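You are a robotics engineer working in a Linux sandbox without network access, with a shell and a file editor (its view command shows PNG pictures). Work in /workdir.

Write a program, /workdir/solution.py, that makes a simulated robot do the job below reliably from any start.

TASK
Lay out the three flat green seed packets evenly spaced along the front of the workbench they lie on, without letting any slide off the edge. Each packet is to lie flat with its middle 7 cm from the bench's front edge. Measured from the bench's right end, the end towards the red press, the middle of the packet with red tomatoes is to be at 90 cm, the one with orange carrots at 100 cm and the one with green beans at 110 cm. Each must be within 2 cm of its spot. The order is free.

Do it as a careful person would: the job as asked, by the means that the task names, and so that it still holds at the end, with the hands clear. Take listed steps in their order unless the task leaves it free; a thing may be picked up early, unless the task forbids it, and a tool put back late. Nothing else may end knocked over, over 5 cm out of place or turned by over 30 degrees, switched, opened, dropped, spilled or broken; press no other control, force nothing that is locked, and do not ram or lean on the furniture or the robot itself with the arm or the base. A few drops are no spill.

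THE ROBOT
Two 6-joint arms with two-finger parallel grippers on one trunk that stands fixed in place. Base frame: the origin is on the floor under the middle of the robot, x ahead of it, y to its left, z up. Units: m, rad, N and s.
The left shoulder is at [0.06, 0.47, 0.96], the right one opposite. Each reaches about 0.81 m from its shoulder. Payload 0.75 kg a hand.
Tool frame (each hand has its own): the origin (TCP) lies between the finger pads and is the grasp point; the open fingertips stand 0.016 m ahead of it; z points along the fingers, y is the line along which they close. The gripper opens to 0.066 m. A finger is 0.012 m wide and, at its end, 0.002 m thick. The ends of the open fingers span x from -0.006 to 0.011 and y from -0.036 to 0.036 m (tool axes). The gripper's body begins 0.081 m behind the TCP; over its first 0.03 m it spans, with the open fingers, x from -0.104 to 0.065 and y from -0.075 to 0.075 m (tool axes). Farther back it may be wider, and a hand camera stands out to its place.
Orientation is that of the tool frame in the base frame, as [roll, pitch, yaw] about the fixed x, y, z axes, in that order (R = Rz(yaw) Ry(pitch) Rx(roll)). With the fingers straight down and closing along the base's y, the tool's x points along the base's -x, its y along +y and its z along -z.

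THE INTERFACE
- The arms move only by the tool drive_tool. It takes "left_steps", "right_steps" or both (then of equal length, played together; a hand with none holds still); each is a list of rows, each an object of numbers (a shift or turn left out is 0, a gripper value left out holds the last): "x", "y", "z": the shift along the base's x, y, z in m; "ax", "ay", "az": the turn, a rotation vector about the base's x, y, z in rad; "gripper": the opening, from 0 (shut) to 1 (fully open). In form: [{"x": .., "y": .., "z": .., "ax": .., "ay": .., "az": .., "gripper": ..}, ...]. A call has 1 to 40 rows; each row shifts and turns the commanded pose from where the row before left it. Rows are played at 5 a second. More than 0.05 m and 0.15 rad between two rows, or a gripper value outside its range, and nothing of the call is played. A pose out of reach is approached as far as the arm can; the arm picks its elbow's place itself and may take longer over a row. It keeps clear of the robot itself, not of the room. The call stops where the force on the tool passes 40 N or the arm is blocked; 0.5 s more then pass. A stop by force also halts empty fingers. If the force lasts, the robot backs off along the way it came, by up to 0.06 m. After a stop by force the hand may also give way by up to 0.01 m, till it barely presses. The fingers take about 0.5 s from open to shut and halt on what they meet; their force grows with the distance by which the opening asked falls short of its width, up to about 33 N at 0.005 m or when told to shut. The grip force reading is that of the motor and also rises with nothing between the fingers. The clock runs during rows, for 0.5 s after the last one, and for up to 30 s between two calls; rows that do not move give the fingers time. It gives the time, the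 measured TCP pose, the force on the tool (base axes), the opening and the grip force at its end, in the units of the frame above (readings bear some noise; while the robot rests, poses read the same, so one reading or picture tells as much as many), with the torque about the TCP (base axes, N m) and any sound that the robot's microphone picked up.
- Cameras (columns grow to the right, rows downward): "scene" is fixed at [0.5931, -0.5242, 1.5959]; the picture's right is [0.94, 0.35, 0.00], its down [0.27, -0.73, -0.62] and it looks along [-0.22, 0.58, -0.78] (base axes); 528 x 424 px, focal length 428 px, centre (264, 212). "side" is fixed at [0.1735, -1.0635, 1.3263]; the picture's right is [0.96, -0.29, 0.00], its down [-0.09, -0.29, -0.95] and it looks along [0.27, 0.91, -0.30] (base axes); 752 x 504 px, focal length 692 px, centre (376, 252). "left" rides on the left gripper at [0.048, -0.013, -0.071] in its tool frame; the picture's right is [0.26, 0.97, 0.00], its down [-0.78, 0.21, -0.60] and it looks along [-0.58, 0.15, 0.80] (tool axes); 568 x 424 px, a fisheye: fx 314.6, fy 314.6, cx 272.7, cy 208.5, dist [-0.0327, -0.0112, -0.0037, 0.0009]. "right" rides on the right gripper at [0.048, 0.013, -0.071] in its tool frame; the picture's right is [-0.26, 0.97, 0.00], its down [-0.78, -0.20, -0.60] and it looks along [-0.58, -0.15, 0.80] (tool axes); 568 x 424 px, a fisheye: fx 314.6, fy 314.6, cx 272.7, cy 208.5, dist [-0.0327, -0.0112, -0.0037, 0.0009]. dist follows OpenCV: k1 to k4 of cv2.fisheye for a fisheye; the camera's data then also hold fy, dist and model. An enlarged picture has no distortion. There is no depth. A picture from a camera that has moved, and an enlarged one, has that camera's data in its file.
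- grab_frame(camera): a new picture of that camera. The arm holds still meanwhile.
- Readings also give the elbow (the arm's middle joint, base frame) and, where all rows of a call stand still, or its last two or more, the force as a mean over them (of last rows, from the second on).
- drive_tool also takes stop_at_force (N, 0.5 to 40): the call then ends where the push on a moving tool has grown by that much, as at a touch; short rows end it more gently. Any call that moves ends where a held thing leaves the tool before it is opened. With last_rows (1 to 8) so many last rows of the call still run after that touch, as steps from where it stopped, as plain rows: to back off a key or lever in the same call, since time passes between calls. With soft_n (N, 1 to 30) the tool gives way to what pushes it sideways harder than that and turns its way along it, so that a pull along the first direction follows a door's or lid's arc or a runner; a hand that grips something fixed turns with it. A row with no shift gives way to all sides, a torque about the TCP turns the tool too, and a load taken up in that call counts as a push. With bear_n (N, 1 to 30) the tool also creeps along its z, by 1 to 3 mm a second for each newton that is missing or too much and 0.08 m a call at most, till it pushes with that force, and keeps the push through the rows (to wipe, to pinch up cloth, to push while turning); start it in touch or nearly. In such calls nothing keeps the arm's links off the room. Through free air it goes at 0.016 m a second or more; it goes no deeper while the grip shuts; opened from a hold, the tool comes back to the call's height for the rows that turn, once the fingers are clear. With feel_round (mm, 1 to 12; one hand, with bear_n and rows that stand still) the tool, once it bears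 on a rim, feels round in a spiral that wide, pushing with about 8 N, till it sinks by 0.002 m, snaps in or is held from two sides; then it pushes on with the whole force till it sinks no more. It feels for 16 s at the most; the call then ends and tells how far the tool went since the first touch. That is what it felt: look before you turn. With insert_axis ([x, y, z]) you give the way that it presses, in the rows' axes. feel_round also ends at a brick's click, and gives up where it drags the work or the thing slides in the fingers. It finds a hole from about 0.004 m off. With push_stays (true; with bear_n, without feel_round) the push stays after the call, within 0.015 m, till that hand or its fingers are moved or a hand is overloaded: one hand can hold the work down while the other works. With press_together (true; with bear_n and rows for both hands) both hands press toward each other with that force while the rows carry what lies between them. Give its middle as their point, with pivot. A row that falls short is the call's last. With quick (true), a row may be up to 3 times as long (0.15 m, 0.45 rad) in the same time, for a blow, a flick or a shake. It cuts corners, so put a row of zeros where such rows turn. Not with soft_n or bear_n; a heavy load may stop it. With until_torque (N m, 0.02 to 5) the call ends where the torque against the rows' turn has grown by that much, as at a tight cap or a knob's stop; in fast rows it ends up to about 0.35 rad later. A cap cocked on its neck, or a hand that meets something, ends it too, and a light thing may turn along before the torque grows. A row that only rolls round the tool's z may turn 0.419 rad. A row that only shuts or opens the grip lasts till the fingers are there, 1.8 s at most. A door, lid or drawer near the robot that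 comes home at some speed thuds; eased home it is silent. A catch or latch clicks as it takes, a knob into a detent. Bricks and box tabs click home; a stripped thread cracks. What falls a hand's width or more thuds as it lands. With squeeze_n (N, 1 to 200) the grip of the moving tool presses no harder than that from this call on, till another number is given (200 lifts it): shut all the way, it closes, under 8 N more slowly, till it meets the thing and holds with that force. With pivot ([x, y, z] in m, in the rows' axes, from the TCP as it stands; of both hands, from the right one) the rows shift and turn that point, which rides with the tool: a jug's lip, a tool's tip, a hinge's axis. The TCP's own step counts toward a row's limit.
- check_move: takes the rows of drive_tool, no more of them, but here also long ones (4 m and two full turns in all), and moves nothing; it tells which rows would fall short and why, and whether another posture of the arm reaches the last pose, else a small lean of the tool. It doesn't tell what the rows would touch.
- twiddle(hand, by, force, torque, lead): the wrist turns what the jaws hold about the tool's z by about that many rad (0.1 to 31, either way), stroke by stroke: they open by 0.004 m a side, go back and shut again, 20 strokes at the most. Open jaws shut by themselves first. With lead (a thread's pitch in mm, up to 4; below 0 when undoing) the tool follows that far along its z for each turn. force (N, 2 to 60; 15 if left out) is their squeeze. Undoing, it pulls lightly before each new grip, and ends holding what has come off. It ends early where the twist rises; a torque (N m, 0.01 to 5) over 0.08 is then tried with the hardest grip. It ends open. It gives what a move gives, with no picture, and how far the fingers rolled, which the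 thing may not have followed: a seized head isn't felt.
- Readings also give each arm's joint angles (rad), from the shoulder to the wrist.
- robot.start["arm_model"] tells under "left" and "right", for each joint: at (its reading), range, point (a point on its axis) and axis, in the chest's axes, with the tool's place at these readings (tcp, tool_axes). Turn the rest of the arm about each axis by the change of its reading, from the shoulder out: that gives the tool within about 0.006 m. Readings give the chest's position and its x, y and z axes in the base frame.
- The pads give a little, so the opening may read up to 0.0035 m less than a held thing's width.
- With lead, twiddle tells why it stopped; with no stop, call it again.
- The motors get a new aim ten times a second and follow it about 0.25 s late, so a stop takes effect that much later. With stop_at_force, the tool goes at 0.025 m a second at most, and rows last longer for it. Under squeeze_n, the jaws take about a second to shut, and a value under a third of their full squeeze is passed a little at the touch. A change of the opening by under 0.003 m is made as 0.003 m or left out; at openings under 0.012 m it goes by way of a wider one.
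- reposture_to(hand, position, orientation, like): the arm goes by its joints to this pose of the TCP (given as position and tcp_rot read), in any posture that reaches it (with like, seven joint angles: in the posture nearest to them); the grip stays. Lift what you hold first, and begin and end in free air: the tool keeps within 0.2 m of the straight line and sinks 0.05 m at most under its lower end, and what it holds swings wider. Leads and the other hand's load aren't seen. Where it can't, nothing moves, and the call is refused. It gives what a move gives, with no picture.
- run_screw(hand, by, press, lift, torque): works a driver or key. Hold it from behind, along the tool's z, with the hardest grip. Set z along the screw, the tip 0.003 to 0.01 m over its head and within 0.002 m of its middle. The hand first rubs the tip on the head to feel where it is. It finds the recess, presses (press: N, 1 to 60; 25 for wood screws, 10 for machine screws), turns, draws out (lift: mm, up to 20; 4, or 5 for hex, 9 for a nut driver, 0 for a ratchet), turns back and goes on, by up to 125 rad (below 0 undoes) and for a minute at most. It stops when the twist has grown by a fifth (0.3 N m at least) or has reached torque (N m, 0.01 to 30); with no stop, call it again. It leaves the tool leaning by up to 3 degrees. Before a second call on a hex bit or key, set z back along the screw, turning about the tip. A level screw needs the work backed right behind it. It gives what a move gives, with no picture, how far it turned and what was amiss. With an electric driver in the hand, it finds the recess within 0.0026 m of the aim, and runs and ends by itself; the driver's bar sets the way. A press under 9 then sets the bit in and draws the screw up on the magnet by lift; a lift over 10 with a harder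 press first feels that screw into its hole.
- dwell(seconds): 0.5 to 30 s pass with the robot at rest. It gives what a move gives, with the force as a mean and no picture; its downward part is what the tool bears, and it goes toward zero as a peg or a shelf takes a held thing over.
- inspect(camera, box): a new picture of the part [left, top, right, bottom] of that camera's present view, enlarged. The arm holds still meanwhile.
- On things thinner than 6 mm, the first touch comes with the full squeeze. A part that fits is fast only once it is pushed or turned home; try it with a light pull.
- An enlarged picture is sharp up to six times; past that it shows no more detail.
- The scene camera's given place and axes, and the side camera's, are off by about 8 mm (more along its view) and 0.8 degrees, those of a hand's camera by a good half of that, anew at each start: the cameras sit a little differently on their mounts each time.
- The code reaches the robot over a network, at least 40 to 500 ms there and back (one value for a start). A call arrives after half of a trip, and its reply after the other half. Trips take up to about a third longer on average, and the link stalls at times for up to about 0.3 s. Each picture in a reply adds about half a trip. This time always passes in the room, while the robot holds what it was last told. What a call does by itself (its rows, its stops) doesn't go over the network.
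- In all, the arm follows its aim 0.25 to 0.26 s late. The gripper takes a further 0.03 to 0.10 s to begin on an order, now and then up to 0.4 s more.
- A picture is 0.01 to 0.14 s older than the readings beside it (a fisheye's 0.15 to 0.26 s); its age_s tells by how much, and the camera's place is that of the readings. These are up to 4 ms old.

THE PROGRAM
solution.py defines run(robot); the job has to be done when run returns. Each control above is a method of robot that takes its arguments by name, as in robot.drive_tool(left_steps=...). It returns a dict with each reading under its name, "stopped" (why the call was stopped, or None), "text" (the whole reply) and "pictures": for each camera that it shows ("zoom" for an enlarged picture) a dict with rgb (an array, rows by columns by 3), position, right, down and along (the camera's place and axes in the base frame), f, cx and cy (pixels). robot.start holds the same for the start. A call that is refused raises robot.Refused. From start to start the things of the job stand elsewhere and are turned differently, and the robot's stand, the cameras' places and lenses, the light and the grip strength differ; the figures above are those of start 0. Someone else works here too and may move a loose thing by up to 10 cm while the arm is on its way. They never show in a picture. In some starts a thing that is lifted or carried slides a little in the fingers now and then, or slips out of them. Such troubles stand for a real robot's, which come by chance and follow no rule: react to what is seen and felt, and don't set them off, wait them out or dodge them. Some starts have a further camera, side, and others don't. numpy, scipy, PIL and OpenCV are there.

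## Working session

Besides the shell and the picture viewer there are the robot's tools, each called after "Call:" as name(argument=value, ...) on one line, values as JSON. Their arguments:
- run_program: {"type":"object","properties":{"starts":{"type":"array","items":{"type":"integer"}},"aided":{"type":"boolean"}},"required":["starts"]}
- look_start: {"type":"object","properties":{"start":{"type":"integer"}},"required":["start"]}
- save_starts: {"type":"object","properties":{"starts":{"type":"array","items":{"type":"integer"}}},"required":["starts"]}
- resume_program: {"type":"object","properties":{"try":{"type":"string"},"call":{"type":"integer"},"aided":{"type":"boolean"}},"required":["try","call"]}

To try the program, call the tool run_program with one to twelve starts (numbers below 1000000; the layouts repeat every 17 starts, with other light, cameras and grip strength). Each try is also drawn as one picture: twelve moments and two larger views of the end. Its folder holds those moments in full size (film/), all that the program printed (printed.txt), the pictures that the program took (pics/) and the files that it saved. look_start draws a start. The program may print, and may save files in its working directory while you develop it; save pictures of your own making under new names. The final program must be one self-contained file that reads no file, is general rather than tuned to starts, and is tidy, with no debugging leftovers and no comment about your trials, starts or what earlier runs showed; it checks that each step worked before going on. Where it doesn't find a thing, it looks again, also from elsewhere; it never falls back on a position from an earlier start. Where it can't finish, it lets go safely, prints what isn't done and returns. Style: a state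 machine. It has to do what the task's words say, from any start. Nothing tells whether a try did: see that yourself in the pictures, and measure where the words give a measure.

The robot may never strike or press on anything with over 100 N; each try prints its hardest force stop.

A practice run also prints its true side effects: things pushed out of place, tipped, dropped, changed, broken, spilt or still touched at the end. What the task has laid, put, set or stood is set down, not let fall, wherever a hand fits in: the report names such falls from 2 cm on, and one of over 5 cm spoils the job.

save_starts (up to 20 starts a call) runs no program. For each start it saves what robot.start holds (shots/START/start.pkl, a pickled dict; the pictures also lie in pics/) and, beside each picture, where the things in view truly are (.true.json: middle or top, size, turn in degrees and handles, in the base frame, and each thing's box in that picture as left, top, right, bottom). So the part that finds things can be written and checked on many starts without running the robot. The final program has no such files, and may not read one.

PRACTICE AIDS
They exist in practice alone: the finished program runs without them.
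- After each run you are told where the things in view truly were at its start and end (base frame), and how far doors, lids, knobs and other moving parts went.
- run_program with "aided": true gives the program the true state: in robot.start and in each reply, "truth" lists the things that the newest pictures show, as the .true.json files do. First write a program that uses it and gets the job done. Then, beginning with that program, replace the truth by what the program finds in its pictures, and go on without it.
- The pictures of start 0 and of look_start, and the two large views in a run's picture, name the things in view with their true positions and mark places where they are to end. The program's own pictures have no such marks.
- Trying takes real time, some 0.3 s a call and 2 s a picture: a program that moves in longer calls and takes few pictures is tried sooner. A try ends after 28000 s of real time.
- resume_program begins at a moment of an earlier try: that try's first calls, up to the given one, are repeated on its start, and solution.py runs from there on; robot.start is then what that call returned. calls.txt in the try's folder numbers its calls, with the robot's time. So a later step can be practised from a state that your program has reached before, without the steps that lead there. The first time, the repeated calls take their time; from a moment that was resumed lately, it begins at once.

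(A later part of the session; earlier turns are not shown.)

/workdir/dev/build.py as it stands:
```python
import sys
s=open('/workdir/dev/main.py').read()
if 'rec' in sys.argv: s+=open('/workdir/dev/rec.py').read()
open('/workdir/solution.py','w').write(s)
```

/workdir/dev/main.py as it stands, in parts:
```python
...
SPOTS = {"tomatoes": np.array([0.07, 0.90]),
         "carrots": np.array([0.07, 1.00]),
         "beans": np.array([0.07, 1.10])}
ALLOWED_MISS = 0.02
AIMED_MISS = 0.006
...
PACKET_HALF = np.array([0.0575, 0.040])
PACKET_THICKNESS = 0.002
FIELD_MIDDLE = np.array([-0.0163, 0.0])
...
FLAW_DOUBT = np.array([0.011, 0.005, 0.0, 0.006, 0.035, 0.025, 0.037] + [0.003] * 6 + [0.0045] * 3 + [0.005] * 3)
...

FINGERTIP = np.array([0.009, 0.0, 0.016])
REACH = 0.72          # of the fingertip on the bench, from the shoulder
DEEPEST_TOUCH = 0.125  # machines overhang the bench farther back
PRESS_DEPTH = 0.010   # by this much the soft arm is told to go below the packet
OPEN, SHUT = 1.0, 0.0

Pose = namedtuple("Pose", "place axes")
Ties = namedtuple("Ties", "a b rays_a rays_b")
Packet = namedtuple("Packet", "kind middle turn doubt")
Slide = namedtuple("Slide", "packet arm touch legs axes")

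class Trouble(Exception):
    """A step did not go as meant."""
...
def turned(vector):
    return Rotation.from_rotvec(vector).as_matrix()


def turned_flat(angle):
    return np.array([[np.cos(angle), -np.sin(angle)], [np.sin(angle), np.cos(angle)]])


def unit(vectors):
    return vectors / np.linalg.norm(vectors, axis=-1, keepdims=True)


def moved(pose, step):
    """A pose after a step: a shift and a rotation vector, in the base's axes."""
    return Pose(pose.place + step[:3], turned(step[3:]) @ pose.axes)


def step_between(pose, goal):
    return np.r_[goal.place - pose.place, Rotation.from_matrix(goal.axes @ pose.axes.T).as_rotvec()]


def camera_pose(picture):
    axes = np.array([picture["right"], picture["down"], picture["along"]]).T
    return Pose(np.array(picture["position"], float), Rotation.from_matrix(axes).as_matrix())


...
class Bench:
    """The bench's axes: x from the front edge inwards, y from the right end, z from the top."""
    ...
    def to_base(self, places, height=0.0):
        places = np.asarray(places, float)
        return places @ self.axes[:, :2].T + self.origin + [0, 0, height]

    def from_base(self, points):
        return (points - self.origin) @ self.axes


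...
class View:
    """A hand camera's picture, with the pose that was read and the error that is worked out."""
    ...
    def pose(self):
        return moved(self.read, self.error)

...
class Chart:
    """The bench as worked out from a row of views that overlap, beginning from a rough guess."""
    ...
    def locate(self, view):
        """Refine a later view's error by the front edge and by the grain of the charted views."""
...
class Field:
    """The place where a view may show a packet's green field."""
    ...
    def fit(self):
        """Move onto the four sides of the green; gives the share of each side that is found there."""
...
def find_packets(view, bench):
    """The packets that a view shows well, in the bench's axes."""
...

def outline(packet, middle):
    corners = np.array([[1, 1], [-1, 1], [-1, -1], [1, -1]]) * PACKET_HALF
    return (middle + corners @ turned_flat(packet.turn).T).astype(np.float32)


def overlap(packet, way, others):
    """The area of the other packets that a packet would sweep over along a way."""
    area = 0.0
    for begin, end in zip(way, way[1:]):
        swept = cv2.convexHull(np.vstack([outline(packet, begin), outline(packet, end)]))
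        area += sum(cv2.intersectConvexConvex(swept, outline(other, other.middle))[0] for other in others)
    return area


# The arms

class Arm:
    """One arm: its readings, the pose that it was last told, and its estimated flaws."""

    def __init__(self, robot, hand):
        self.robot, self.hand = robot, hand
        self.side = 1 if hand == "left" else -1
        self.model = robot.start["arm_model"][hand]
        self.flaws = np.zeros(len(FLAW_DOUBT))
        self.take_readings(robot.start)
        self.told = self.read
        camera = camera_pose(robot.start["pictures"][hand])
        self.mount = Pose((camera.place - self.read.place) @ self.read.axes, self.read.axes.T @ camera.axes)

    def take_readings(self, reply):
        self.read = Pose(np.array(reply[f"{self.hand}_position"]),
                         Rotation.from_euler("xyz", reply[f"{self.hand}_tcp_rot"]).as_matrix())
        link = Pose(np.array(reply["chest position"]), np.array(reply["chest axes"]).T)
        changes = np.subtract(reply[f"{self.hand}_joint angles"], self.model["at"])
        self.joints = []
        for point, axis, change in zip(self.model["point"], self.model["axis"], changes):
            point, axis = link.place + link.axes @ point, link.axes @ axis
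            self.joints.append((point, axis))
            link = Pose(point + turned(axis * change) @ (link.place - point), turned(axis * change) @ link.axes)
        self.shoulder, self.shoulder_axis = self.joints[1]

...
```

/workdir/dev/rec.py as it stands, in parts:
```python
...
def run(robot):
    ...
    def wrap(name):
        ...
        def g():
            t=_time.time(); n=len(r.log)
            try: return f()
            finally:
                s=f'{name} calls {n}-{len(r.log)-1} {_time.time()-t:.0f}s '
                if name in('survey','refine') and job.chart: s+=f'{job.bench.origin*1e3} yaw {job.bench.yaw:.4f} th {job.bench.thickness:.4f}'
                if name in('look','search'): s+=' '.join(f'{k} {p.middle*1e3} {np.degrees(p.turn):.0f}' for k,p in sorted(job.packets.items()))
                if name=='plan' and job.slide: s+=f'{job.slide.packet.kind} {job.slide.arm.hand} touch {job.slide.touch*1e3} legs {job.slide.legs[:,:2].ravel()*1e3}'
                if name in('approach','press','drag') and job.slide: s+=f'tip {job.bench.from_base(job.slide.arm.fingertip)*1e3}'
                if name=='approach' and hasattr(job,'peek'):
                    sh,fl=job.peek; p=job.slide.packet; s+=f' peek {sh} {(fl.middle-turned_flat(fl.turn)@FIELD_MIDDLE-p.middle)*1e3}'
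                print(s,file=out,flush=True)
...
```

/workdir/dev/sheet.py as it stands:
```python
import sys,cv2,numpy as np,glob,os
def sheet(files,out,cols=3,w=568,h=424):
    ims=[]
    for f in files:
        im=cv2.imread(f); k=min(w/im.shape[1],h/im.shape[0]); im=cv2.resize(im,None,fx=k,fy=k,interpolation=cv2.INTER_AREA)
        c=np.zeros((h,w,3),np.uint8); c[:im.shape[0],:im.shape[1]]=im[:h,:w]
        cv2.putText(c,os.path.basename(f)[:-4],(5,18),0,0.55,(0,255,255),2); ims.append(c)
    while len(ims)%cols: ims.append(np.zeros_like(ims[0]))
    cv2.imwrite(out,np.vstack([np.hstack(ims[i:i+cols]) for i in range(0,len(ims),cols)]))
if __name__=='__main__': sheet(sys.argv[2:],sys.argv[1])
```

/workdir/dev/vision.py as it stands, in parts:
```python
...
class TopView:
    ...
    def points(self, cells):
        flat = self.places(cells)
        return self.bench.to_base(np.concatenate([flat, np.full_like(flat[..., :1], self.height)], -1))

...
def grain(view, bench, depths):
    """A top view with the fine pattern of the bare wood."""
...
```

```bash
cd /workdir; python3 - <<'E'
s=open('dev/main.py').read()
head=s[:s.index('def outline(packet, middle):')]
head=head.replace('''FINGERTIP = np.array([0.009, 0.0, 0.016])
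REACH = 0.72          # of the fingertip on the bench, from the shoulder
DEEPEST_TOUCH = 0.125  # machines overhang the bench farther back
PRESS_DEPTH = 0.010   # by this much the soft arm is told to go below the packet
OPEN, SHUT = 1.0, 0.0
''','''FINGERTIP = np.array([0.009, 0.0, 0.016])
WRIST_REACH = 0.58  # from the shoulder, seen from above, with the elbow still bent
DEEPEST_TOUCH = 0.165  # machines overhang the bench farther back
PRESS_DEPTH = 0.010  # the soft arm presses with some newtons when told to go this much lower
OPEN, SHUT = 1.0, 0.0

MOST_SLIDES = 8  # for each packet
MOST_TROUBLES = 8
''').replace('"packet arm touch legs axes"','"packet arm offset way axes"')
tail='''def outline(packet, middle):
    corners = np.array([[1, 1], [-1, 1], [-1, -1], [1, -1]]) * PACKET_HALF
    return (middle + corners @ turned_flat(packet.turn).T).astype(np.float32)


def miss(packet):
    return np.linalg.norm(packet.middle - SPOTS[packet.kind])


def ways_to_spot(packet):
    """Two ways for a packet's middle, each with a slanting and a straight leg; the first keeps to the front."""
    spot = SPOTS[packet.kind]
    across, along = spot - packet.middle
    slant = np.array([across, np.clip(along, -abs(across), abs(across))])
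    return [np.array([packet.middle, bend, spot]) for bend in (packet.middle + slant, spot - slant)]


def overlap(packet, way, others):
    """The area of the other packets that a packet would sweep over along a way."""
    area = 0.0
    for begin, end in zip(way, way[1:]):
        swept = cv2.convexHull(np.vstack([outline(packet, begin), outline(packet, end)]))
        area += sum(cv2.intersectConvexConvex(swept, outline(other, other.middle))[0] for other in others)
    return area


def touch_offset(packet, side):
    """Where to press, from the packet's middle: towards the bench's front, yet over the board,
    and near the corner on the given side if the packet lies far back."""
    depth = packet.middle[0]
    wish = np.array([np.interp(depth, [0.0, 0.06, 0.11, 0.14], [0.03, -0.03, -0.03, -0.05]),
                     np.interp(depth, [0.13, 0.16], [0.0, 0.022 * side])])
    room = PACKET_HALF - 0.013
    return turned_flat(packet.turn) @ np.clip(wish @ turned_flat(packet.turn), -room, room)


# The arms

class Arm:
    """One arm: its readings, the pose that it was last told, and its estimated flaws."""

    def __init__(self, robot, hand):
        self.robot, self.hand = robot, hand
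        self.side = 1 if hand == "left" else -1
        self.model = robot.start["arm_model"][hand]
        self.hand_length = np.linalg.norm(np.subtract(self.model["tcp"], self.model["point"][5]))
        self.flaws = np.zeros(len(FLAW_DOUBT))
        self.take_readings(robot.start)
        self.told = self.read
        camera = camera_pose(robot.start["pictures"][hand])
        self.mount = Pose((camera.place - self.read.place) @ self.read.axes, self.read.axes.T @ camera.axes)

    def take_readings(self, reply):
        self.read = Pose(np.array(reply[f"{self.hand}_position"]),
                         Rotation.from_euler("xyz", reply[f"{self.hand}_tcp_rot"]).as_matrix())
        link = Pose(np.array(reply["chest position"]), np.array(reply["chest axes"]).T)
        changes = np.subtract(reply[f"{self.hand}_joint angles"], self.model["at"])
        self.joints = []
        for point, axis, change in zip(self.model["point"], self.model["axis"], changes):
            point, axis = link.place + link.axes @ point, link.axes @ axis
            self.joints.append((point, axis))
            link = Pose(point + turned(axis * change) @ (link.place - point), turned(axis * change) @ link.axes)
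        self.shoulder, self.shoulder_axis = self.joints[1]

    def flaw_effects(self, pose, on_camera=False):
        """The step that a unit of each flaw gives to a pose that rides on the hand."""
        hinges = self.joints + [(self.shoulder, axis) for axis in np.eye(3)]
        turns = np.array([np.r_[np.cross(axis, pose.place - point), axis] for point, axis in hinges]).T
        return np.hstack([turns, np.eye(6, 3), block_diag(pose.axes, pose.axes) * on_camera])

    @property
    def error(self):
        return self.flaw_effects(self.read) @ self.flaws

    @property
    def fingertip(self):
        place, axes = moved(self.read, self.error)
        return place + axes @ FINGERTIP

    @property
    def held_up(self):
        """How far the hand stays above the pose that it was told."""
        return self.read.place[2] - self.told.place[2]

    def drive(self, step, pace=0.04, grip=None, rest=1):
        """Shift and turn the told pose by a step, in rows no longer than `pace`, and come to rest."""
        count = int(max(np.linalg.norm(step[:3]) / pace, np.linalg.norm(step[3:]) / 0.12)) + 1
        row = dict(zip(("x", "y", "z", "ax", "ay", "az"), map(float, step / count)))
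        if grip is not None:
            row["gripper"] = grip
        rows = [row] * count + [{"x": 0.0}] * rest
        for first in range(0, len(rows), 40):
            reply = self.robot.drive_tool(**{f"{self.hand}_steps": rows[first:first + 40]})
            self.take_readings(reply)
            if reply["stopped"]:
                self.told = self.read
                raise Trouble(f"the {self.hand} arm was stopped: {reply['stopped']}")
        self.told = moved(self.told, step)
        if np.linalg.norm(self.told.place - self.read.place) > 0.06:
            self.told = self.read
            raise Trouble(f"the {self.hand} arm fell short of its aim")

    def shift(self, vector, pace):
        self.drive(np.r_[vector, np.zeros(3)], pace)

    def swing(self, rise):
        """Raise or lower the hand by the shoulder alone, so that no other joint slides the fingertip."""
        lever = self.told.place - self.shoulder
        turn = self.shoulder_axis * rise / np.cross(self.shoulder_axis, lever)[2]
        self.drive(np.r_[turned(turn) @ lever - lever, turn])

    def bring(self, goal, **how):
        self.drive(step_between(self.told, moved(goal, -self.error)), **how)

    def bring_fingertip(self, point, axes, **how):
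        self.bring(Pose(point - axes @ FINGERTIP, axes), grip=SHUT, **how)

    def bring_camera(self, goal, grip):
        axes = goal.axes @ self.mount.axes.T
        self.bring(Pose(goal.place - axes @ self.mount.place, axes), grip=grip, rest=3)

    def view(self):
        return View(self, self.robot.grab_frame(camera=self.hand)["pictures"][self.hand])

    def pressing_axes(self, points, depth):
        """The tool's axes for sliding through points: leaning so far that the hand stays behind the
        fingertip, and a little across the arm, so that the wrist is never straight."""
        x, y, _ = (points - self.shoulder).T
        heading = -self.side * (np.arctan2(-self.side * y, x).min() - 0.25)
        lean = np.interp(depth, [0.085, 0.12], [0.8, 0.92])
        return turned([0, 0, heading]) @ turned([0, -lean, 0]) @ np.diag([-1.0, 1.0, -1.0])

    def stretch(self, points, axes):
        """How far the wrist is from the shoulder with the fingertip at each of the points."""
        wrists = points - axes @ (FINGERTIP + [0, 0, self.hand_length])
        return np.linalg.norm((wrists - self.shoulder)[:, :2], axis=1)


def lookout(bench, along, lean, back=0.22, up=0.28):
    """A camera pose in front of the bench, leaning so far that the fingers hide little of its front strip."""
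    axes = np.array([[0, 1, 0], [np.cos(lean), 0, np.sin(lean)], [np.sin(lean), 0, -np.cos(lean)]]).T
    return Pose(bench.to_base([-back, along], up), bench.axes @ axes)


# The job

class Job:
    """The state machine: each state does its step, checks it and returns the next state."""

    def __init__(self, robot):
        self.robot = robot
        self.left, self.right = self.arms = Arm(robot, "left"), Arm(robot, "right")
        self.survey_shifts = [(0.0, 0.0), (0.04, -0.08), (-0.06, 0.08)]
        self.chart = self.slide = None
        self.packets = {}
        self.slides = dict.fromkeys(SPOTS, 0)
        self.troubles = 0

    def run(self):
        state = self.survey
        while state:
            try:
                state = state()
            except (Trouble, self.robot.Refused) as trouble:
                print(f"Trouble: {trouble}.")
                state = self.recover

    @property
    def bench(self):
        return self.chart.bench

    @property
    def gap(self):
        """How far the sliding fingertip is above the packets."""
        return self.bench.from_base(self.slide.arm.fingertip)[2] - PACKET_THICKNESS

    def recover(self):
        """Get the hand off the bench and begin again from a fresh look."""
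        self.troubles += 1
        if self.troubles > MOST_TROUBLES + 3:
            return self.report
        if self.slide:
            return self.lift
        if self.chart:
            return self.look
        return self.survey if self.survey_shifts else self.report

    def survey(self):
        """Picture the bench from its right end to beyond the spots, and chart it."""
        forward, sideways = self.survey_shifts.pop(0)
        guess = Bench([0.5 + forward, sideways, self.left.shoulder[2] - 0.1])
        views = []
        for arm, stops in ((self.left, (0.45,)), (self.right, (-0.05, -0.25, -0.45, -0.62, -0.78, -0.9)),
                           (self.left, (0.07, 0.25))):
            for along in stops:
                arm.bring_camera(lookout(guess, along, 1.08), OPEN)
                views.append(arm.view())
        self.chart = Chart(views, guess)
        return self.refine

    def refine(self):
        """Add nearer views to the chart, which tell the board's upper edge from its lower one."""
        views = [grain.view for grain in self.chart.grains]
        for arm, along in ((self.right, 0.2), (self.right, 0.8), (self.left, 1.2)):
            arm.bring_camera(lookout(self.bench, along, 0.98, back=0.12, up=0.22), OPEN)
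            views.append(arm.view())
        self.chart = Chart(views, self.bench)
        return self.look

    def watch(self, arm, distance):
        """Note the packets that a hand sees from this far to its side of the middle spot."""
        arm.bring_camera(lookout(self.bench, SPOTS["carrots"][1] + arm.side * distance, 1.18), SHUT)
        view = arm.view()
        self.chart.locate(view)
        for packet in find_packets(view, self.bench):
            if packet.kind not in self.packets or packet.doubt < self.packets[packet.kind].doubt:
                self.packets[packet.kind] = packet

    def look(self):
        """With both hands clear of the bench, see where the packets lie now."""
        self.packets = {}
        for arm in self.arms:
            self.watch(arm, 0.17)
        return self.plan if len(self.packets) == len(SPOTS) else self.search

    def search(self):
        """Look from other places for the packets that were not seen."""
        for distance, arm in itertools.product((0.3, 0.45, 0.08), self.arms):
            if len(self.packets) < len(SPOTS):
                self.watch(arm, distance)
                if distance < 0.17:
                    self.watch(arm, 0.17)
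        return self.plan

    def possible_slides(self, packet):
        """Each arm's slides of a packet towards its spot, as far as it reaches, with what they cost."""
        others = [other for other in self.packets.values() if other is not packet]
        corner = 1 if self.slides[packet.kind] % 4 < 2 else -1
        for arm, (rank, way) in itertools.product(self.arms, enumerate(ways_to_spot(packet))):
            offset = touch_offset(packet, arm.side * corner)
            depth = packet.middle[0] + offset[0]
            axes = arm.pressing_axes(self.bench.to_base(way + offset), depth)
            stretch = arm.stretch(self.bench.to_base(way + offset), axes)
            if depth > DEEPEST_TOUCH or stretch[:2].max() > WRIST_REACH:
                continue
            ends = np.linspace(way[1], way[2], 100)
            end = ends[arm.stretch(self.bench.to_base(ends + offset), axes) <= WRIST_REACH][-1]
            way = np.vstack([way[:2], end])
            left, swept = np.linalg.norm(end - SPOTS[packet.kind]), overlap(packet, way, others)
            if left < miss(packet) - 0.004 and swept < 0.001:
                yield (round(swept, 4), round(left, 3), rank, stretch.max()), Slide(packet, arm, offset, way, axes)

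    def plan(self):
        """Choose the best slide for a packet that is off its spot."""
        choices = []
        for kind, packet in self.packets.items():
            near_enough = AIMED_MISS if self.slides[kind] < 4 else 2 * AIMED_MISS
            if miss(packet) > near_enough and self.slides[kind] < MOST_SLIDES:
                choices += self.possible_slides(packet)
        if not choices or self.troubles >= MOST_TROUBLES:
            return self.report
        self.slide = min(choices, key=lambda choice: choice[0])[1]
        self.slides[self.slide.packet.kind] += 1
        return self.approach

    def come_in(self, back, up, **how):
        """Bring the fingertip to a point behind and above the place where it is to press."""
        packet, arm, offset, _, axes = self.slide
        point = self.bench.to_base(packet.middle + offset, up) - back * unit(axes[:, 2] * [1, 1, 0])
        arm.bring_fingertip(point, axes, **how)
        return np.linalg.norm((arm.fingertip - point)[:2])

    def approach(self):
        """Bring the shut fingers up to the packet, low down, and see that it still lies there."""
        packet, arm = self.slide[:2]
        self.come_in(back=0.10, up=0.07)
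        self.come_in(back=0.035, up=0.04, pace=0.015, rest=3)
        expected = packet.middle + turned_flat(packet.turn) @ FIELD_MIDDLE
        field = Field(arm.view(), self.bench, expected, packet.turn)
        shares = field.fit()
        self.peek = shares, field
        if shares.mean() < 0.4 or np.linalg.norm(field.middle - expected) > 0.014:
            raise Trouble(f"the packet with {packet.kind} no longer lies where it was seen")
        if self.come_in(back=0.0, up=0.022, pace=0.008) > 0.016:
            raise Trouble("the hand does not get over the packet")
        return self.press

    def press(self):
        """Lower the fingertip till it no longer follows, which is how the touch shows."""
        arm = self.slide.arm
        first_gap, first_held_up = self.gap, arm.held_up
        while self.gap > first_gap - 0.002:
            if arm.held_up > first_held_up + 0.035:
                raise Trouble("the hand does not come down")
            arm.swing(-0.004)
        by_friction = arm.held_up
        while arm.held_up < by_friction + PRESS_DEPTH:
            if self.gap < -0.02:
                raise Trouble("the fingertip finds nothing to press on")
            arm.swing(-0.004)
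        if self.gap > 0.015:
            raise Trouble("the hand is held up above the packet")
        return self.drag

    def drag(self):
        """Slide the packet in short stretches, steering by the readings and keeping the push the same."""
        arm = self.slide.arm
        push, goal = arm.held_up, arm.fingertip
        for leg in np.diff(self.bench.to_base(self.slide.way), axis=0):
            count = int(np.ceil(np.linalg.norm(leg) / 0.05))
            for _ in range(count):
                goal = goal + leg / count
                arm.shift([*(goal - arm.fingertip)[:2], arm.held_up - push], pace=0.01)
                if np.linalg.norm((goal - arm.fingertip)[:2]) > 0.025:
                    raise Trouble("the fingertip is held back")
        for _ in range(3):
            rest = (goal - arm.fingertip)[:2]
            if np.linalg.norm(rest) > 0.002:
                arm.shift([*rest, 0.0], pace=0.005)
        return self.lift

    def lift(self):
        """Lift the fingertip off, and draw back only once it is clear."""
        arm = self.slide.arm
        for rise in (0.045, 0.015, 0.015, 0.015):
            if self.gap < 0.015:
                arm.swing(rise)
        if self.gap < 0.015:
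            raise Trouble("the fingertip does not lift")
        arm.shift([0, 0, 0.02] - 0.10 * unit(self.slide.axes[:, 2] * [1, 1, 0]), pace=0.03)
        self.slide = None
        return self.look

    def report(self):
        """Tell how each packet was last seen to lie."""
        for kind in SPOTS:
            packet = self.packets.get(kind)
            if packet is None:
                print(f"Not done: the packet with {kind} was not found.")
            else:
                verdict = "Done" if miss(packet) < ALLOWED_MISS else "Not done"
                print(f"{verdict}: the packet with {kind} is seen {miss(packet) * 1000:.0f} mm from its spot.")


def run(robot):
    Job(robot).run()
'''
open('dev/main.py','w').write(head+tail)
r=open('dev/rec.py').read()
r=r.replace("touch {job.slide.touch*1e3} legs {job.slide.legs[:,:2].ravel()*1e3}","off {job.slide.offset*1e3} way {job.slide.way.ravel()*1e3}")
r=r.replace("if name in('approach','press','drag') and job.slide: s+=f'tip {job.bench.from_base(job.slide.arm.fingertip)*1e3}'","if name in('approach','press','drag') and job.slide: s+=f'tip {job.bench.from_base(job.slide.arm.fingertip)*1e3} up {job.slide.arm.held_up*1e3:.0f} maxF {max(np.linalg.norm(o[job.slide.arm.hand+\"_ft_force\"]) for _,_,o in r.log[n-1:] if \"left_position\" in o) if len(r.log)>n else 0:.0f}'")
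open('dev/rec.py','w').write(r)
E
python3 dev/build.py rec; python3 -m pyflakes solution.py 2>&1 | head; python3 -c "import ast;ast.parse(open('solution.py').read())"
```

```text
python3.13: No module named pyflakes
```

Call:
run_program(starts=[13,5,1,10])

```text
start 13: the program ran to its end; ended at 387 s after 289 calls; force stops 0; side effects: none; picture: runs/009_start13/film.png
truly, at the start (base frame, m): seed packet middle [0.602, -0.153, 0.861], turned -90.0 degrees; machine bench top [0.6, -0.02, 0.86], turned -90.0 degrees; seed packet middle [0.626, -0.35, 0.861], turned -90.0 degrees; seed packet middle [0.647, 0.227, 0.861], turned -90.0 degrees; wire wheel shield middle [0.667, 0.15, 1.105], turned to -0.0 degrees (shut 0.0, open 80.0); disc sander power switch middle [0.772, -0.33, 0.889], turned to -9.0 degrees (shut -9.0, open 9.0)
truly, at the end (base frame, m): seed packet middle [0.6, -0.017, 0.861], turned -89.0 degrees; machine bench top [0.6, -0.02, 0.86], turned -90.0 degrees; seed packet middle [0.67, -0.415, 0.861], turned -90.0 degrees; seed packet middle [0.6, 0.076, 0.861], turned -91.0 degrees; wire wheel shield middle [0.667, 0.15, 1.105], turned to -0.0 degrees (shut 0.0, open 80.0); bench grinder stop button middle [0.698, 0.27, 0.91], slid to -0.0 (shut 0.0, open 0.003); wire wheel middle [0.78, 0.15, 1.01], turned to 0.0 degrees (shut 0.0, open 360.0); bench grinder start button middle [0.698, 0.33, 0.91], slid to -0.0 (shut 0.0, open 0.003); sanding disc middle [0.83, -0.24, 1.05], turned to 0.0 degrees (shut 0.0, open 360.0); grinding wheel shield middle [0.712, 0.45, 1.159], turned to 80.0 degrees (shut 0.0, open 80.0)
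truly, parts that move: wire wheel shield turns from 0 (shut) to 80 (open) degrees: -0 at the start, -0 to -0 on the way, -0 at the end; disc sander power switch turns from -9 (shut) to 9 (open) degrees: -9 at the start, -9 to -9 on the way, -9 at the end; nail slides from 0 (shut) to 23 (open) mm: 0 at the start, 0 to 0 on the way, 0 at the end; grinding wheel shield turns from 0 (shut) to 80 (open) degrees: 80 at the start, 80 to 80 on the way, 80 at the end; bench grinder start button slides from 0 (shut) to 3 (open) mm: -0 at the start, -0 to -0 on the way, -0 at the end; bench grinder stop button slides from 0 (shut) to 3 (open) mm: -0 at the start, -0 to -0 on the way, -0 at the end; grinding wheel turns from 0 (shut) to 360 (open) degrees: 0 at the start, 0 to 0 on the way, 0 at the end; arbor press ram slides from 0 (shut) to 67 (open) mm: -0 at the start, -0 to -0 on the way, -0 at the end
Trouble: the packet with tomatoes no longer lies where it was seen.
Not done: the packet with tomatoes is seen 303 mm from its spot.
Done: the packet with carrots is seen 3 mm from its spot.
Done: the packet with beans is seen 4 mm from its spot.

start 5: the program ran to its end; ended at 152 s after 102 calls; force stops 0; side effects: none; picture: runs/009_start5/film.png
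truly, at the start (base frame, m): seed packet middle [0.589, -0.108, 0.861], turned -90.0 degrees; machine bench top [0.6, 0.03, 0.86], turned -90.0 degrees; seed packet middle [0.583, -0.29, 0.861], turned -90.0 degrees; seed packet middle [0.585, 0.295, 0.861], turned -90.0 degrees; wire wheel shield middle [0.667, 0.2, 1.105], turned to -0.0 degrees (shut 0.0, open 80.0); pressed bearing middle [0.66, -0.85, 0.91], slid to 0.0 (shut 0.0, open 0.011); bearing housing middle [0.66, -0.85, 0.882], turned -90.0 degrees; arbor press ram middle [0.74, -0.69, 1.096], slid to -0.0 (shut 0.0, open 0.067); bench grinder stop button middle [0.698, 0.32, 0.91], slid to -0.0 (shut 0.0, open 0.003); bench grinder start button middle [0.698, 0.38, 0.91], slid to -0.0 (shut 0.0, open 0.003)
truly, at the end (base frame, m): seed packet middle [0.597, 0.027, 0.861], turned -89.0 degrees; machine bench top [0.6, 0.03, 0.86], turned -90.0 degrees; seed packet middle [0.6, -0.069, 0.861], turned -89.0 degrees; seed packet middle [0.601, 0.125, 0.861], turned -91.0 degrees; wire wheel shield middle [0.667, 0.2, 1.105], turned to -0.0 degrees (shut 0.0, open 80.0); bench grinder stop button middle [0.698, 0.32, 0.91], slid to -0.0 (shut 0.0, open 0.003); wire wheel middle [0.78, 0.2, 1.01], turned to 0.0 degrees (shut 0.0, open 360.0); bench grinder start button middle [0.698, 0.38, 0.91], slid to -0.0 (shut 0.0, open 0.003); sanding disc middle [0.83, -0.19, 1.05], turned to 0.0 degrees (shut 0.0, open 360.0); disc sander power switch middle [0.773, -0.28, 0.889], turned to -9.0 degrees (shut -9.0, open 9.0); grinding wheel shield middle [0.712, 0.5, 1.159], turned to 80.0 degrees (shut 0.0, open 80.0)
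truly, parts that move: wire wheel shield turns from 0 (shut) to 80 (open) degrees: -0 at the start, -0 to -0 on the way, -0 at the end; pressed bearing slides from 0 (shut) to 11 (open) mm: 0 at the start, 0 to 0 on the way, 0 at the end; arbor press ram slides from 0 (shut) to 67 (open) mm: -0 at the start, -0 to -0 on the way, -0 at the end; bench grinder stop button slides from 0 (shut) to 3 (open) mm: -0 at the start, -0 to -0 on the way, -0 at the end; bench grinder start button slides from 0 (shut) to 3 (open) mm: -0 at the start, -0 to -0 on the way, -0 at the end; grinding wheel shield turns from 0 (shut) to 80 (open) degrees: 80 at the start, 80 to 80 on the way, 80 at the end; nail slides from 0 (shut) to 23 (open) mm: 0 at the start, 0 to 0 on the way, 0 at the end; grinding wheel turns from 0 (shut) to 360 (open) degrees: 0 at the start, 0 to 0 on the way, 0 at the end
Done: the packet with tomatoes is seen 2 mm from its spot.
Done: the packet with carrots is seen 3 mm from its spot.
Done: the packet with beans is seen 3 mm from its spot.

start 1: the program ran to its end; ended at 140 s after 97 calls; force stops 0; side effects: none; picture: runs/009_start1/film.png
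truly, at the start (base frame, m): seed packet middle [0.544, -0.04, 0.861], turned -90.0 degrees; machine bench top [0.55, 0.08, 0.86], turned -90.0 degrees; seed packet middle [0.559, -0.191, 0.861], turned -90.0 degrees; seed packet middle [0.588, 0.346, 0.861], turned -90.0 degrees; wire wheel shield middle [0.617, 0.25, 1.105], turned to -0.0 degrees (shut 0.0, open 80.0); pressed bearing middle [0.61, -0.8, 0.91], slid to 0.0 (shut 0.0, open 0.011); bearing housing middle [0.61, -0.8, 0.882], turned -90.0 degrees; arbor press ram middle [0.69, -0.64, 1.096], slid to -0.0 (shut 0.0, open 0.067); bench grinder stop button middle [0.648, 0.37, 0.91], slid to -0.0 (shut 0.0, open 0.003); wire wheel middle [0.73, 0.25, 1.01], turned to 0.0 degrees (shut 0.0, open 360.0); machine bench top right drawer middle [0.685, -0.595, 0.737], slid to 0.0 (shut 0.0, open 0.424)
truly, at the end (base frame, m): seed packet middle [0.552, 0.081, 0.861], turned -89.0 degrees; machine bench top [0.55, 0.08, 0.86], turned -90.0 degrees; seed packet middle [0.551, -0.019, 0.861], turned -88.0 degrees; seed packet middle [0.551, 0.177, 0.861], turned -92.0 degrees; wire wheel shield middle [0.617, 0.25, 1.105], turned to -0.0 degrees (shut 0.0, open 80.0); bench grinder stop button middle [0.648, 0.37, 0.91], slid to -0.0 (shut 0.0, open 0.003); wire wheel middle [0.73, 0.25, 1.01], turned to 0.0 degrees (shut 0.0, open 360.0); bench grinder start button middle [0.648, 0.43, 0.91], slid to -0.0 (shut 0.0, open 0.003); sanding disc middle [0.78, -0.14, 1.05], turned to 0.0 degrees (shut 0.0, open 360.0); grinding wheel shield middle [0.662, 0.55, 1.159], turned to 80.0 degrees (shut 0.0, open 80.0)
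truly, parts that move: wire wheel shield turns from 0 (shut) to 80 (open) degrees: -0 at the start, -0 to -0 on the way, -0 at the end; pressed bearing slides from 0 (shut) to 11 (open) mm: 0 at the start, 0 to 0 on the way, 0 at the end; arbor press ram slides from 0 (shut) to 67 (open) mm: -0 at the start, -0 to -0 on the way, -0 at the end; bench grinder stop button slides from 0 (shut) to 3 (open) mm: -0 at the start, -0 to -0 on the way, -0 at the end; wire wheel turns from 0 (shut) to 360 (open) degrees: 0 at the start, 0 to 0 on the way, 0 at the end; machine bench top right drawer slides from 0 (shut) to 424 (open) mm: 0 at the start, 0 to 0 on the way, 0 at the end; grinding wheel shield turns from 0 (shut) to 80 (open) degrees: 80 at the start, 80 to 80 on the way, 80 at the end; grinding wheel turns from 0 (shut) to 360 (open) degrees: 0 at the start, 0 to 0 on the way, 0 at the end
Done: the packet with tomatoes is seen 3 mm from its spot.
Done: the packet with carrots is seen 3 mm from its spot.
Done: the packet with beans is seen 2 mm from its spot.

start 10: the program ran to its end; ended at 122 s after 92 calls; force stops 0; side effects: none; picture: runs/009_start10/film.png
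truly, at the start (base frame, m): seed packet middle [0.596, -0.107, 0.861], turned -90.0 degrees; machine bench top [0.6, -0.02, 0.86], turned -90.0 degrees; seed packet middle [0.585, -0.2, 0.861], turned -90.0 degrees; seed packet middle [0.589, 0.215, 0.861], turned -90.0 degrees; wire wheel shield middle [0.667, 0.15, 1.105], turned to -0.0 degrees (shut 0.0, open 80.0); bench grinder stop button middle [0.698, 0.27, 0.91], slid to -0.0 (shut 0.0, open 0.003); wire wheel middle [0.78, 0.15, 1.01], turned to 0.0 degrees (shut 0.0, open 360.0)
truly, at the end (base frame, m): seed packet middle [0.601, -0.019, 0.861], turned -90.0 degrees; machine bench top [0.6, -0.02, 0.86], turned -90.0 degrees; seed packet middle [0.6, -0.116, 0.861], turned -89.0 degrees; seed packet middle [0.6, 0.078, 0.861], turned -91.0 degrees; wire wheel shield middle [0.667, 0.15, 1.105], turned to -0.0 degrees (shut 0.0, open 80.0); bench grinder stop button middle [0.698, 0.27, 0.91], slid to -0.0 (shut 0.0, open 0.003); wire wheel middle [0.78, 0.15, 1.01], turned to 0.0 degrees (shut 0.0, open 360.0); bench grinder start button middle [0.698, 0.33, 0.91], slid to -0.0 (shut 0.0, open 0.003); sanding disc middle [0.83, -0.24, 1.05], turned to 0.0 degrees (shut 0.0, open 360.0); grinding wheel shield middle [0.712, 0.45, 1.159], turned to 80.0 degrees (shut 0.0, open 80.0); disc sander power switch middle [0.772, -0.33, 0.889], turned to -9.0 degrees (shut -9.0, open 9.0)
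truly, parts that move: wire wheel shield turns from 0 (shut) to 80 (open) degrees: -0 at the start, -0 to -0 on the way, -0 at the end; bench grinder stop button slides from 0 (shut) to 3 (open) mm: -0 at the start, -0 to -0 on the way, -0 at the end; wire wheel turns from 0 (shut) to 360 (open) degrees: 0 at the start, 0 to 0 on the way, 0 at the end; bench grinder start button slides from 0 (shut) to 3 (open) mm: -0 at the start, -0 to -0 on the way, -0 at the end; grinding wheel turns from 0 (shut) to 360 (open) degrees: 0 at the start, 0 to 0 on the way, 0 at the end; grinding wheel shield turns from 0 (shut) to 80 (open) degrees: 80 at the start, 80 to 80 on the way, 80 at the end; arbor press ram slides from 0 (shut) to 67 (open) mm: -0 at the start, -0 to -0 on the way, -0 at the end; pressed bearing slides from 0 (shut) to 11 (open) mm: 0 at the start, 0 to 0 on the way, 0 at the end
Done: the packet with tomatoes is seen 3 mm from its spot.
Done: the packet with carrots is seen 1 mm from its spot.
Done: the packet with beans is seen 3 mm from its spot.
```

```bash
cd /workdir; cut -c1-170 runs/009_start13/trace.txt | grep -v ^lift; cut -c1-170 runs/009_start5/trace.txt | grep -v ^lift
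```

```text
survey calls 1-18 38s [  549.3 -1012.9   854.4] yaw 0.0093 th 0.0391
refine calls 19-24 21s [  547.6 -1013.6   855.1] yaw 0.0097 th 0.0366
look calls 25-28 12s beans [ 117.4 1246.5] -0 carrots [ 71.6 867.3] 0 tomatoes [ 95.7 670.2] 0
plan calls 29-28 0s beans left off [-34.9   0. ] way [ 117.4 1246.5   70.  1199.1   70.  1100. ]
approach calls 29-32 8s tip [  78.7 1247.    22.5] up 1 maxF 17 peek [1. 1. 1. 1.] [ 6.8 -0.7]
press calls 33-39 10s tip [  79.4 1248.9    6.8] up 13 maxF 17
drag calls 40-43 12s tip [  30.6 1103.3    5.2] up 11 maxF 28
look calls 47-50 7s beans [  67.6 1144.8] -1 carrots [ 71.4 867.3] -0 tomatoes [ 95.6 670.3] 0
plan calls 51-50 0s beans left off [-30.  -0.] way [  67.6 1144.8   70.  1142.4   70.  1100. ]
approach calls 51-54 9s tip [  32.7 1147.9   20.4] up -1 maxF 17 peek [1. 1. 1. 1.] [ 7.1 -3.6]
press calls 55-61 10s tip [  34.8 1147.8    7.1] up 14 maxF 18
drag calls 62-64 6s tip [  37.9 1101.8    7.2] up 13 maxF 20
look calls 68-71 7s beans [  70.  1096.3] -0 carrots [ 71.7 867.2] -0 tomatoes [ 95.4 670.1] -0
plan calls 72-71 0s carrots right off [-30.   0.] way [  71.7  867.2   70.   868.9   70.  1000. ]
approach calls 72-75 8s tip [ 36.8 866.2  22.4] up 0 maxF 17 peek [0.8 1.  0.8 1. ] [7.5 2.5]
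press calls 76-82 10s tip [ 39.1 866.3   7.5] up 13 maxF 18
drag calls 83-86 10s tip [ 37.6 999.3   7.4] up 13 maxF 26
look calls 90-93 7s beans [  70.  1096.2] -0 carrots [  70.7 1003.1] 1 tomatoes [ 96.  670.3] 0
plan calls 94-93 0s tomatoes right off [-30.   0.] way [ 96.  670.3  70.  696.3  70.  900. ]
approach calls 94-96 6s tip [ 26.4 672.7  40.5] up 1 maxF 15 peek [0.  0.  0.  0.1] [-0.  -0.5]
recover calls 97-96 0s 
look calls 98-101 7s beans [  69.8 1096.3] -1 carrots [  70.3 1003.1] 1 tomatoes [137.7 604.4] 0
plan calls 102-101 0s tomatoes right off [-44.5  -5.6] way [137.7 604.4  70.  672.1  70.  900. ]
approach calls 102-105 9s tip [ 88.9 600.7  22.1] up -0 maxF 15 peek [0.8 1.  0.9 1. ] [ 9.7 -2.5]
press calls 106-112 9s tip [ 90.7 600.5   8. ] up 14 maxF 17
drag calls 113-122 22s tip [ 24.4 898.9   6.4] up 14 maxF 31
look calls 125-128 7s beans [  69.5 1096.2] -1 carrots [  70.5 1003.2] 1 tomatoes [138.5 604.5] -0
plan calls 129-128 0s tomatoes right off [-44.5   6.2] way [138.5 604.5  70.  672.9  70.  900. ]
approach calls 129-132 8s tip [ 89.2 610.4  24.3] up 2 maxF 15 peek [0.9 1.  0.9 1. ] [ 9.6 -2.9]
press calls 133-139 9s tip [ 90.3 611.    7.9] up 14 maxF 16
drag calls 140-146 17s tip [ 23.4 905.7   6.1] up 13 maxF 30
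look calls 150-153 7s beans [  69.9 1096.3] -1 carrots [  70.4 1003.1] 1 tomatoes [138.5 604.5] -0
plan calls 154-153 0s tomatoes right off [-44.5   6.2] way [138.5 604.5  70.  673.   70.  900. ]
approach calls 154-157 9s tip [ 91.2 612.4  24.4] up 2 maxF 16 peek [0.8 1.  0.9 1. ] [ 9.6 -3. ]
press calls 158-164 9s tip [ 90.8 611.5   7.6] up 14 maxF 16
drag calls 165-174 21s tip [ 21.7 911.1   6.2] up 13 maxF 29
look calls 178-181 7s beans [  69.6 1096.3] -1 carrots [  70.1 1003. ] 0 tomatoes [138.4 604.5] 1
plan calls 182-181 0s tomatoes right off [-44.4  -6.1] way [138.4 604.5  70.  672.9  70.  900. ]
approach calls 182-185 9s tip [ 90.1 600.7  24. ] up 2 maxF 15 peek [1.  1.  0.9 1. ] [10.  -2.6]
press calls 186-192 10s tip [ 90.5 600.3   7.8] up 14 maxF 15
drag calls 193-202 22s tip [ 21.5 899.5   6.2] up 14 maxF 29
look calls 206-209 7s beans [  69.5 1096.1] -1 carrots [  70.  1003.1] 1 tomatoes [138.8 604.9] 0
plan calls 210-209 0s tomatoes right off [-44.5  -6.5] way [138.8 604.9  70.  673.7  70.  900. ]
approach calls 210-213 9s tip [ 91.4 600.1  25.3] up 3 maxF 16 peek [0.8 1.  0.9 1. ] [ 9.8 -3. ]
press calls 214-221 10s tip [ 91.7 601.1   7.9] up 18 maxF 16
drag calls 222-231 20s tip [ 22.6 900.5   6.3] up 18 maxF 32
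look calls 235-238 6s beans [  69.5 1096.3] -1 carrots [  70.7 1003.1] 1 tomatoes [139.3 605. ] 0
plan calls 239-238 0s tomatoes right off [-44.5   6.8] way [139.3 605.   70.  674.2  70.  900. ]
approach calls 239-242 8s tip [ 91.2 614.3  24.5] up 2 maxF 16 peek [0.8 1.  0.9 1. ] [ 9.6 -2.9]
press calls 243-249 8s tip [ 90.3 615.    7.6] up 14 maxF 16
drag calls 250-256 17s tip [ 21.6 911.7   6.1] up 13 maxF 32
look calls 260-263 7s beans [  69.4 1096.1] -1 carrots [  70.4 1003.1] 1 tomatoes [139.2 604.9] 0
plan calls 264-263 0s tomatoes right off [-44.5   6.8] way [139.2 604.9  70.  674.1  70.  900. ]
approach calls 264-267 8s tip [ 87.8 616.1  24.7] up 2 maxF 15 peek [0.8 1.  0.9 1. ] [10.2 -2.9]
press calls 268-275 10s tip [ 90.4 614.6   7.8] up 18 maxF 16
drag calls 276-282 16s tip [ 21.8 909.3   6.1] up 18 maxF 31
look calls 286-289 7s beans [  69.5 1096.4] -1 carrots [  70.5 1003.1] 1 tomatoes [139.7 605.2] 0
plan calls 290-289 0s 
report calls 290-289 0s 
survey calls 1-18 43s [ 547.3 -966.5  858.3] yaw 0.0139 th 0.0386
refine calls 19-24 21s [ 545.5 -966.2  859. ] yaw 0.0137 th 0.0366
look calls 25-28 13s beans [  54.7 1266.6] -0 carrots [ 59.2 863. ] 0 tomatoes [ 53.3 680.7] -0
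plan calls 29-28 0s beans left off [-24.7   0. ] way [  54.7 1266.6   70.  1251.3   70.  1100. ]
approach calls 29-32 9s tip [  24.8 1267.7   23. ] up 1 maxF 14 peek [1. 1. 1. 1.] [-0.9 -0.1]
press calls 33-41 13s tip [  25.5 1269.     0.1] up 14 maxF 15
drag calls 42-46 14s tip [  40.7 1102.7    0.7] up 14 maxF 20
look calls 50-53 7s beans [  71.2 1096.7] -2 carrots [ 59.1 863.1] 0 tomatoes [ 53.1 680.8] -0
plan calls 54-53 0s carrots right off [-29.1  -0. ] way [ 59.1 863.1  59.1 989.1  66.2 996.2]
approach calls 54-57 8s tip [ 25.9 862.   19.7] up -3 maxF 20 peek [0.9 1.  0.8 1. ] [3.9 2.3]
press calls 58-64 11s tip [ 26.8 861.    3.9] up 10 maxF 20
drag calls 65-71 17s tip [ 32.4 997.3   3.9] up 9 maxF 33
look calls 75-78 8s beans [  71.3 1096.6] -2 carrots [ 67.4 998.4] 1 tomatoes [ 53.3 680.7] -0
plan calls 79-78 0s tomatoes right off [-23.3  -0. ] way [ 53.3 680.7  70.  697.4  70.  900. ]
approach calls 79-82 9s tip [ 24.7 679.8  21. ] up -1 maxF 15 peek [0.9 1.  0.9 1. ] [2.1 0.1]
press calls 83-89 10s tip [ 25.3 678.7   3.7] up 10 maxF 15
drag calls 90-95 17s tip [ 41.9 897.9   3.8] up 9 maxF 25
look calls 99-102 7s beans [  71.3 1096.8] -2 carrots [ 67.2 998.4] 1 tomatoes [ 70.5 901.7] 1
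plan calls 103-102 0s 
report calls 103-102 0s 
```

```bash
cd /workdir; cat > solution.py <<'E'
import numpy as np
def pk(o): return [(t['centre'],t['yaw'],t['tilt']) for t in o.get('truth',[]) if t['name']=='seed packet']
def run(robot):
    s=robot.start; print(s['right_position'],s['right_tcp_rot'],s['right_ft_force'])
    def shots():
        o=robot.grab_frame(camera='right'); print(pk(o))
        for cam in('side','scene'):
            try: c=robot.grab_frame(camera=cam)['pictures'][cam]
            except Exception as e: print(e); continue
            r=np.array([c['right'],c['down'],c['along']])@(np.array([.62,-.415,.87])-c['position']); u=r[:2]/r[2]*c['f']+[c['cx'],c['cy']]
            w=.13/r[2]*c['f']
            try: robot.inspect(camera=cam,box=[int(u[0]-w),int(u[1]-w),int(u[0]+w),int(u[1]+w*.6)])
            except Exception as e: print(e)
    shots()
    o=robot.drive_tool(right_steps=[{'x':-.005,'y':.005}]*3+[{'x':0.}]); print(o['right_position'],o['right_tcp_rot'],o['right_ft_force'])
    shots()
E
```

```text
(no output)
```

Call:
resume_program(try="009_start13", call=112, aided=true)

```text
start 13: the program ran to its end; ended at 150 s after 11 calls; force stops 0; side effects: a seeds is still touched; picture: runs/010_start13/film.png
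truly, at the start (base frame, m): seed packet middle [0.602, -0.153, 0.861], turned -90.0 degrees; machine bench top [0.6, -0.02, 0.86], turned -90.0 degrees; seed packet middle [0.626, -0.35, 0.861], turned -90.0 degrees; seed packet middle [0.647, 0.227, 0.861], turned -90.0 degrees; wire wheel shield middle [0.667, 0.15, 1.105], turned to -0.0 degrees (shut 0.0, open 80.0); disc sander power switch middle [0.772, -0.33, 0.889], turned to -9.0 degrees (shut -9.0, open 9.0)
truly, at the end (base frame, m): seed packet middle [0.6, -0.017, 0.861], turned -89.0 degrees; machine bench top [0.6, -0.02, 0.86], turned -90.0 degrees; seed packet middle [0.668, -0.416, 0.861], turned -90.0 degrees; seed packet middle [0.6, 0.076, 0.861], turned -91.0 degrees; disc sander power switch middle [0.772, -0.33, 0.889], turned to -9.0 degrees (shut -9.0, open 9.0); wire wheel shield middle [0.667, 0.15, 1.105], turned to -0.0 degrees (shut 0.0, open 80.0); sanding disc middle [0.83, -0.24, 1.05], turned to 0.0 degrees (shut 0.0, open 360.0); machine bench top right drawer middle [0.735, -0.695, 0.737], slid to 0.0 (shut 0.0, open 0.424); bench grinder stop button middle [0.698, 0.27, 0.91], slid to -0.0 (shut 0.0, open 0.003); wire wheel middle [0.78, 0.15, 1.01], turned to 0.0 degrees (shut 0.0, open 360.0); bench grinder start button middle [0.698, 0.33, 0.91], slid to -0.0 (shut 0.0, open 0.003); machine bench second right drawer middle [0.732, -0.695, 0.613], slid to 0.0 (shut 0.0, open 0.424); arbor press ram middle [0.74, -0.74, 1.096], slid to -0.0 (shut 0.0, open 0.067); grinding wheel shield middle [0.712, 0.45, 1.159], turned to 80.0 degrees (shut 0.0, open 80.0); angle bracket middle [0.82, 0.002, 0.883], turned 0.0 degrees
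truly, parts that move: wire wheel shield turns from 0 (shut) to 80 (open) degrees: -0 at the start, -0 to -0 on the way, -0 at the end; disc sander power switch turns from -9 (shut) to 9 (open) degrees: -9 at the start, -9 to -9 on the way, -9 at the end; nail slides from 0 (shut) to 23 (open) mm: 0 at the start, 0 to 0 on the way, 0 at the end; grinding wheel shield turns from 0 (shut) to 80 (open) degrees: 80 at the start, 80 to 80 on the way, 80 at the end; bench grinder start button slides from 0 (shut) to 3 (open) mm: -0 at the start, -0 to -0 on the way, -0 at the end; bench grinder stop button slides from 0 (shut) to 3 (open) mm: -0 at the start, -0 to -0 on the way, -0 at the end; grinding wheel turns from 0 (shut) to 360 (open) degrees: 0 at the start, 0 to 0 on the way, 0 at the end; arbor press ram slides from 0 (shut) to 67 (open) mm: -0 at the start, -0 to -0 on the way, -0 at the end
[0.6247, -0.4237, 0.8784] [-3.136, 0.801, 2.946] [-11.0, -0.2, 11.1]
[([0.6, -0.017, 0.861], -89.0, 0), ([0.668, -0.416, 0.861], -90.0, 0), ([0.6, 0.076, 0.861], -91.0, 0)]
460 is not a number from 0 to 424
[0.6148, -0.4079, 0.8786] [3.14, 0.808, 2.943] [12.3, 2.0, 7.9]
[([0.6, -0.017, 0.861], -89.0, 0), ([0.668, -0.416, 0.861], -90.0, 0), ([0.6, 0.076, 0.861], -91.0, 0)]
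460 is not a number from 0 to 424
```

```bash
cd /workdir; P=runs/010_start13/pics; ls $P/*.png | tail -12; python3 dev/sheet.py /tmp/s.png $(ls $P/*.png | tail -8)
```

```text
runs/010_start13/pics/137_right.png
runs/010_start13/pics/138_side.png
runs/010_start13/pics/139_zoom.png
runs/010_start13/pics/140_scene.png
runs/010_start13/pics/142_right.png
runs/010_start13/pics/143_side.png
runs/010_start13/pics/144_zoom.png
runs/010_start13/pics/145_scene.png
```

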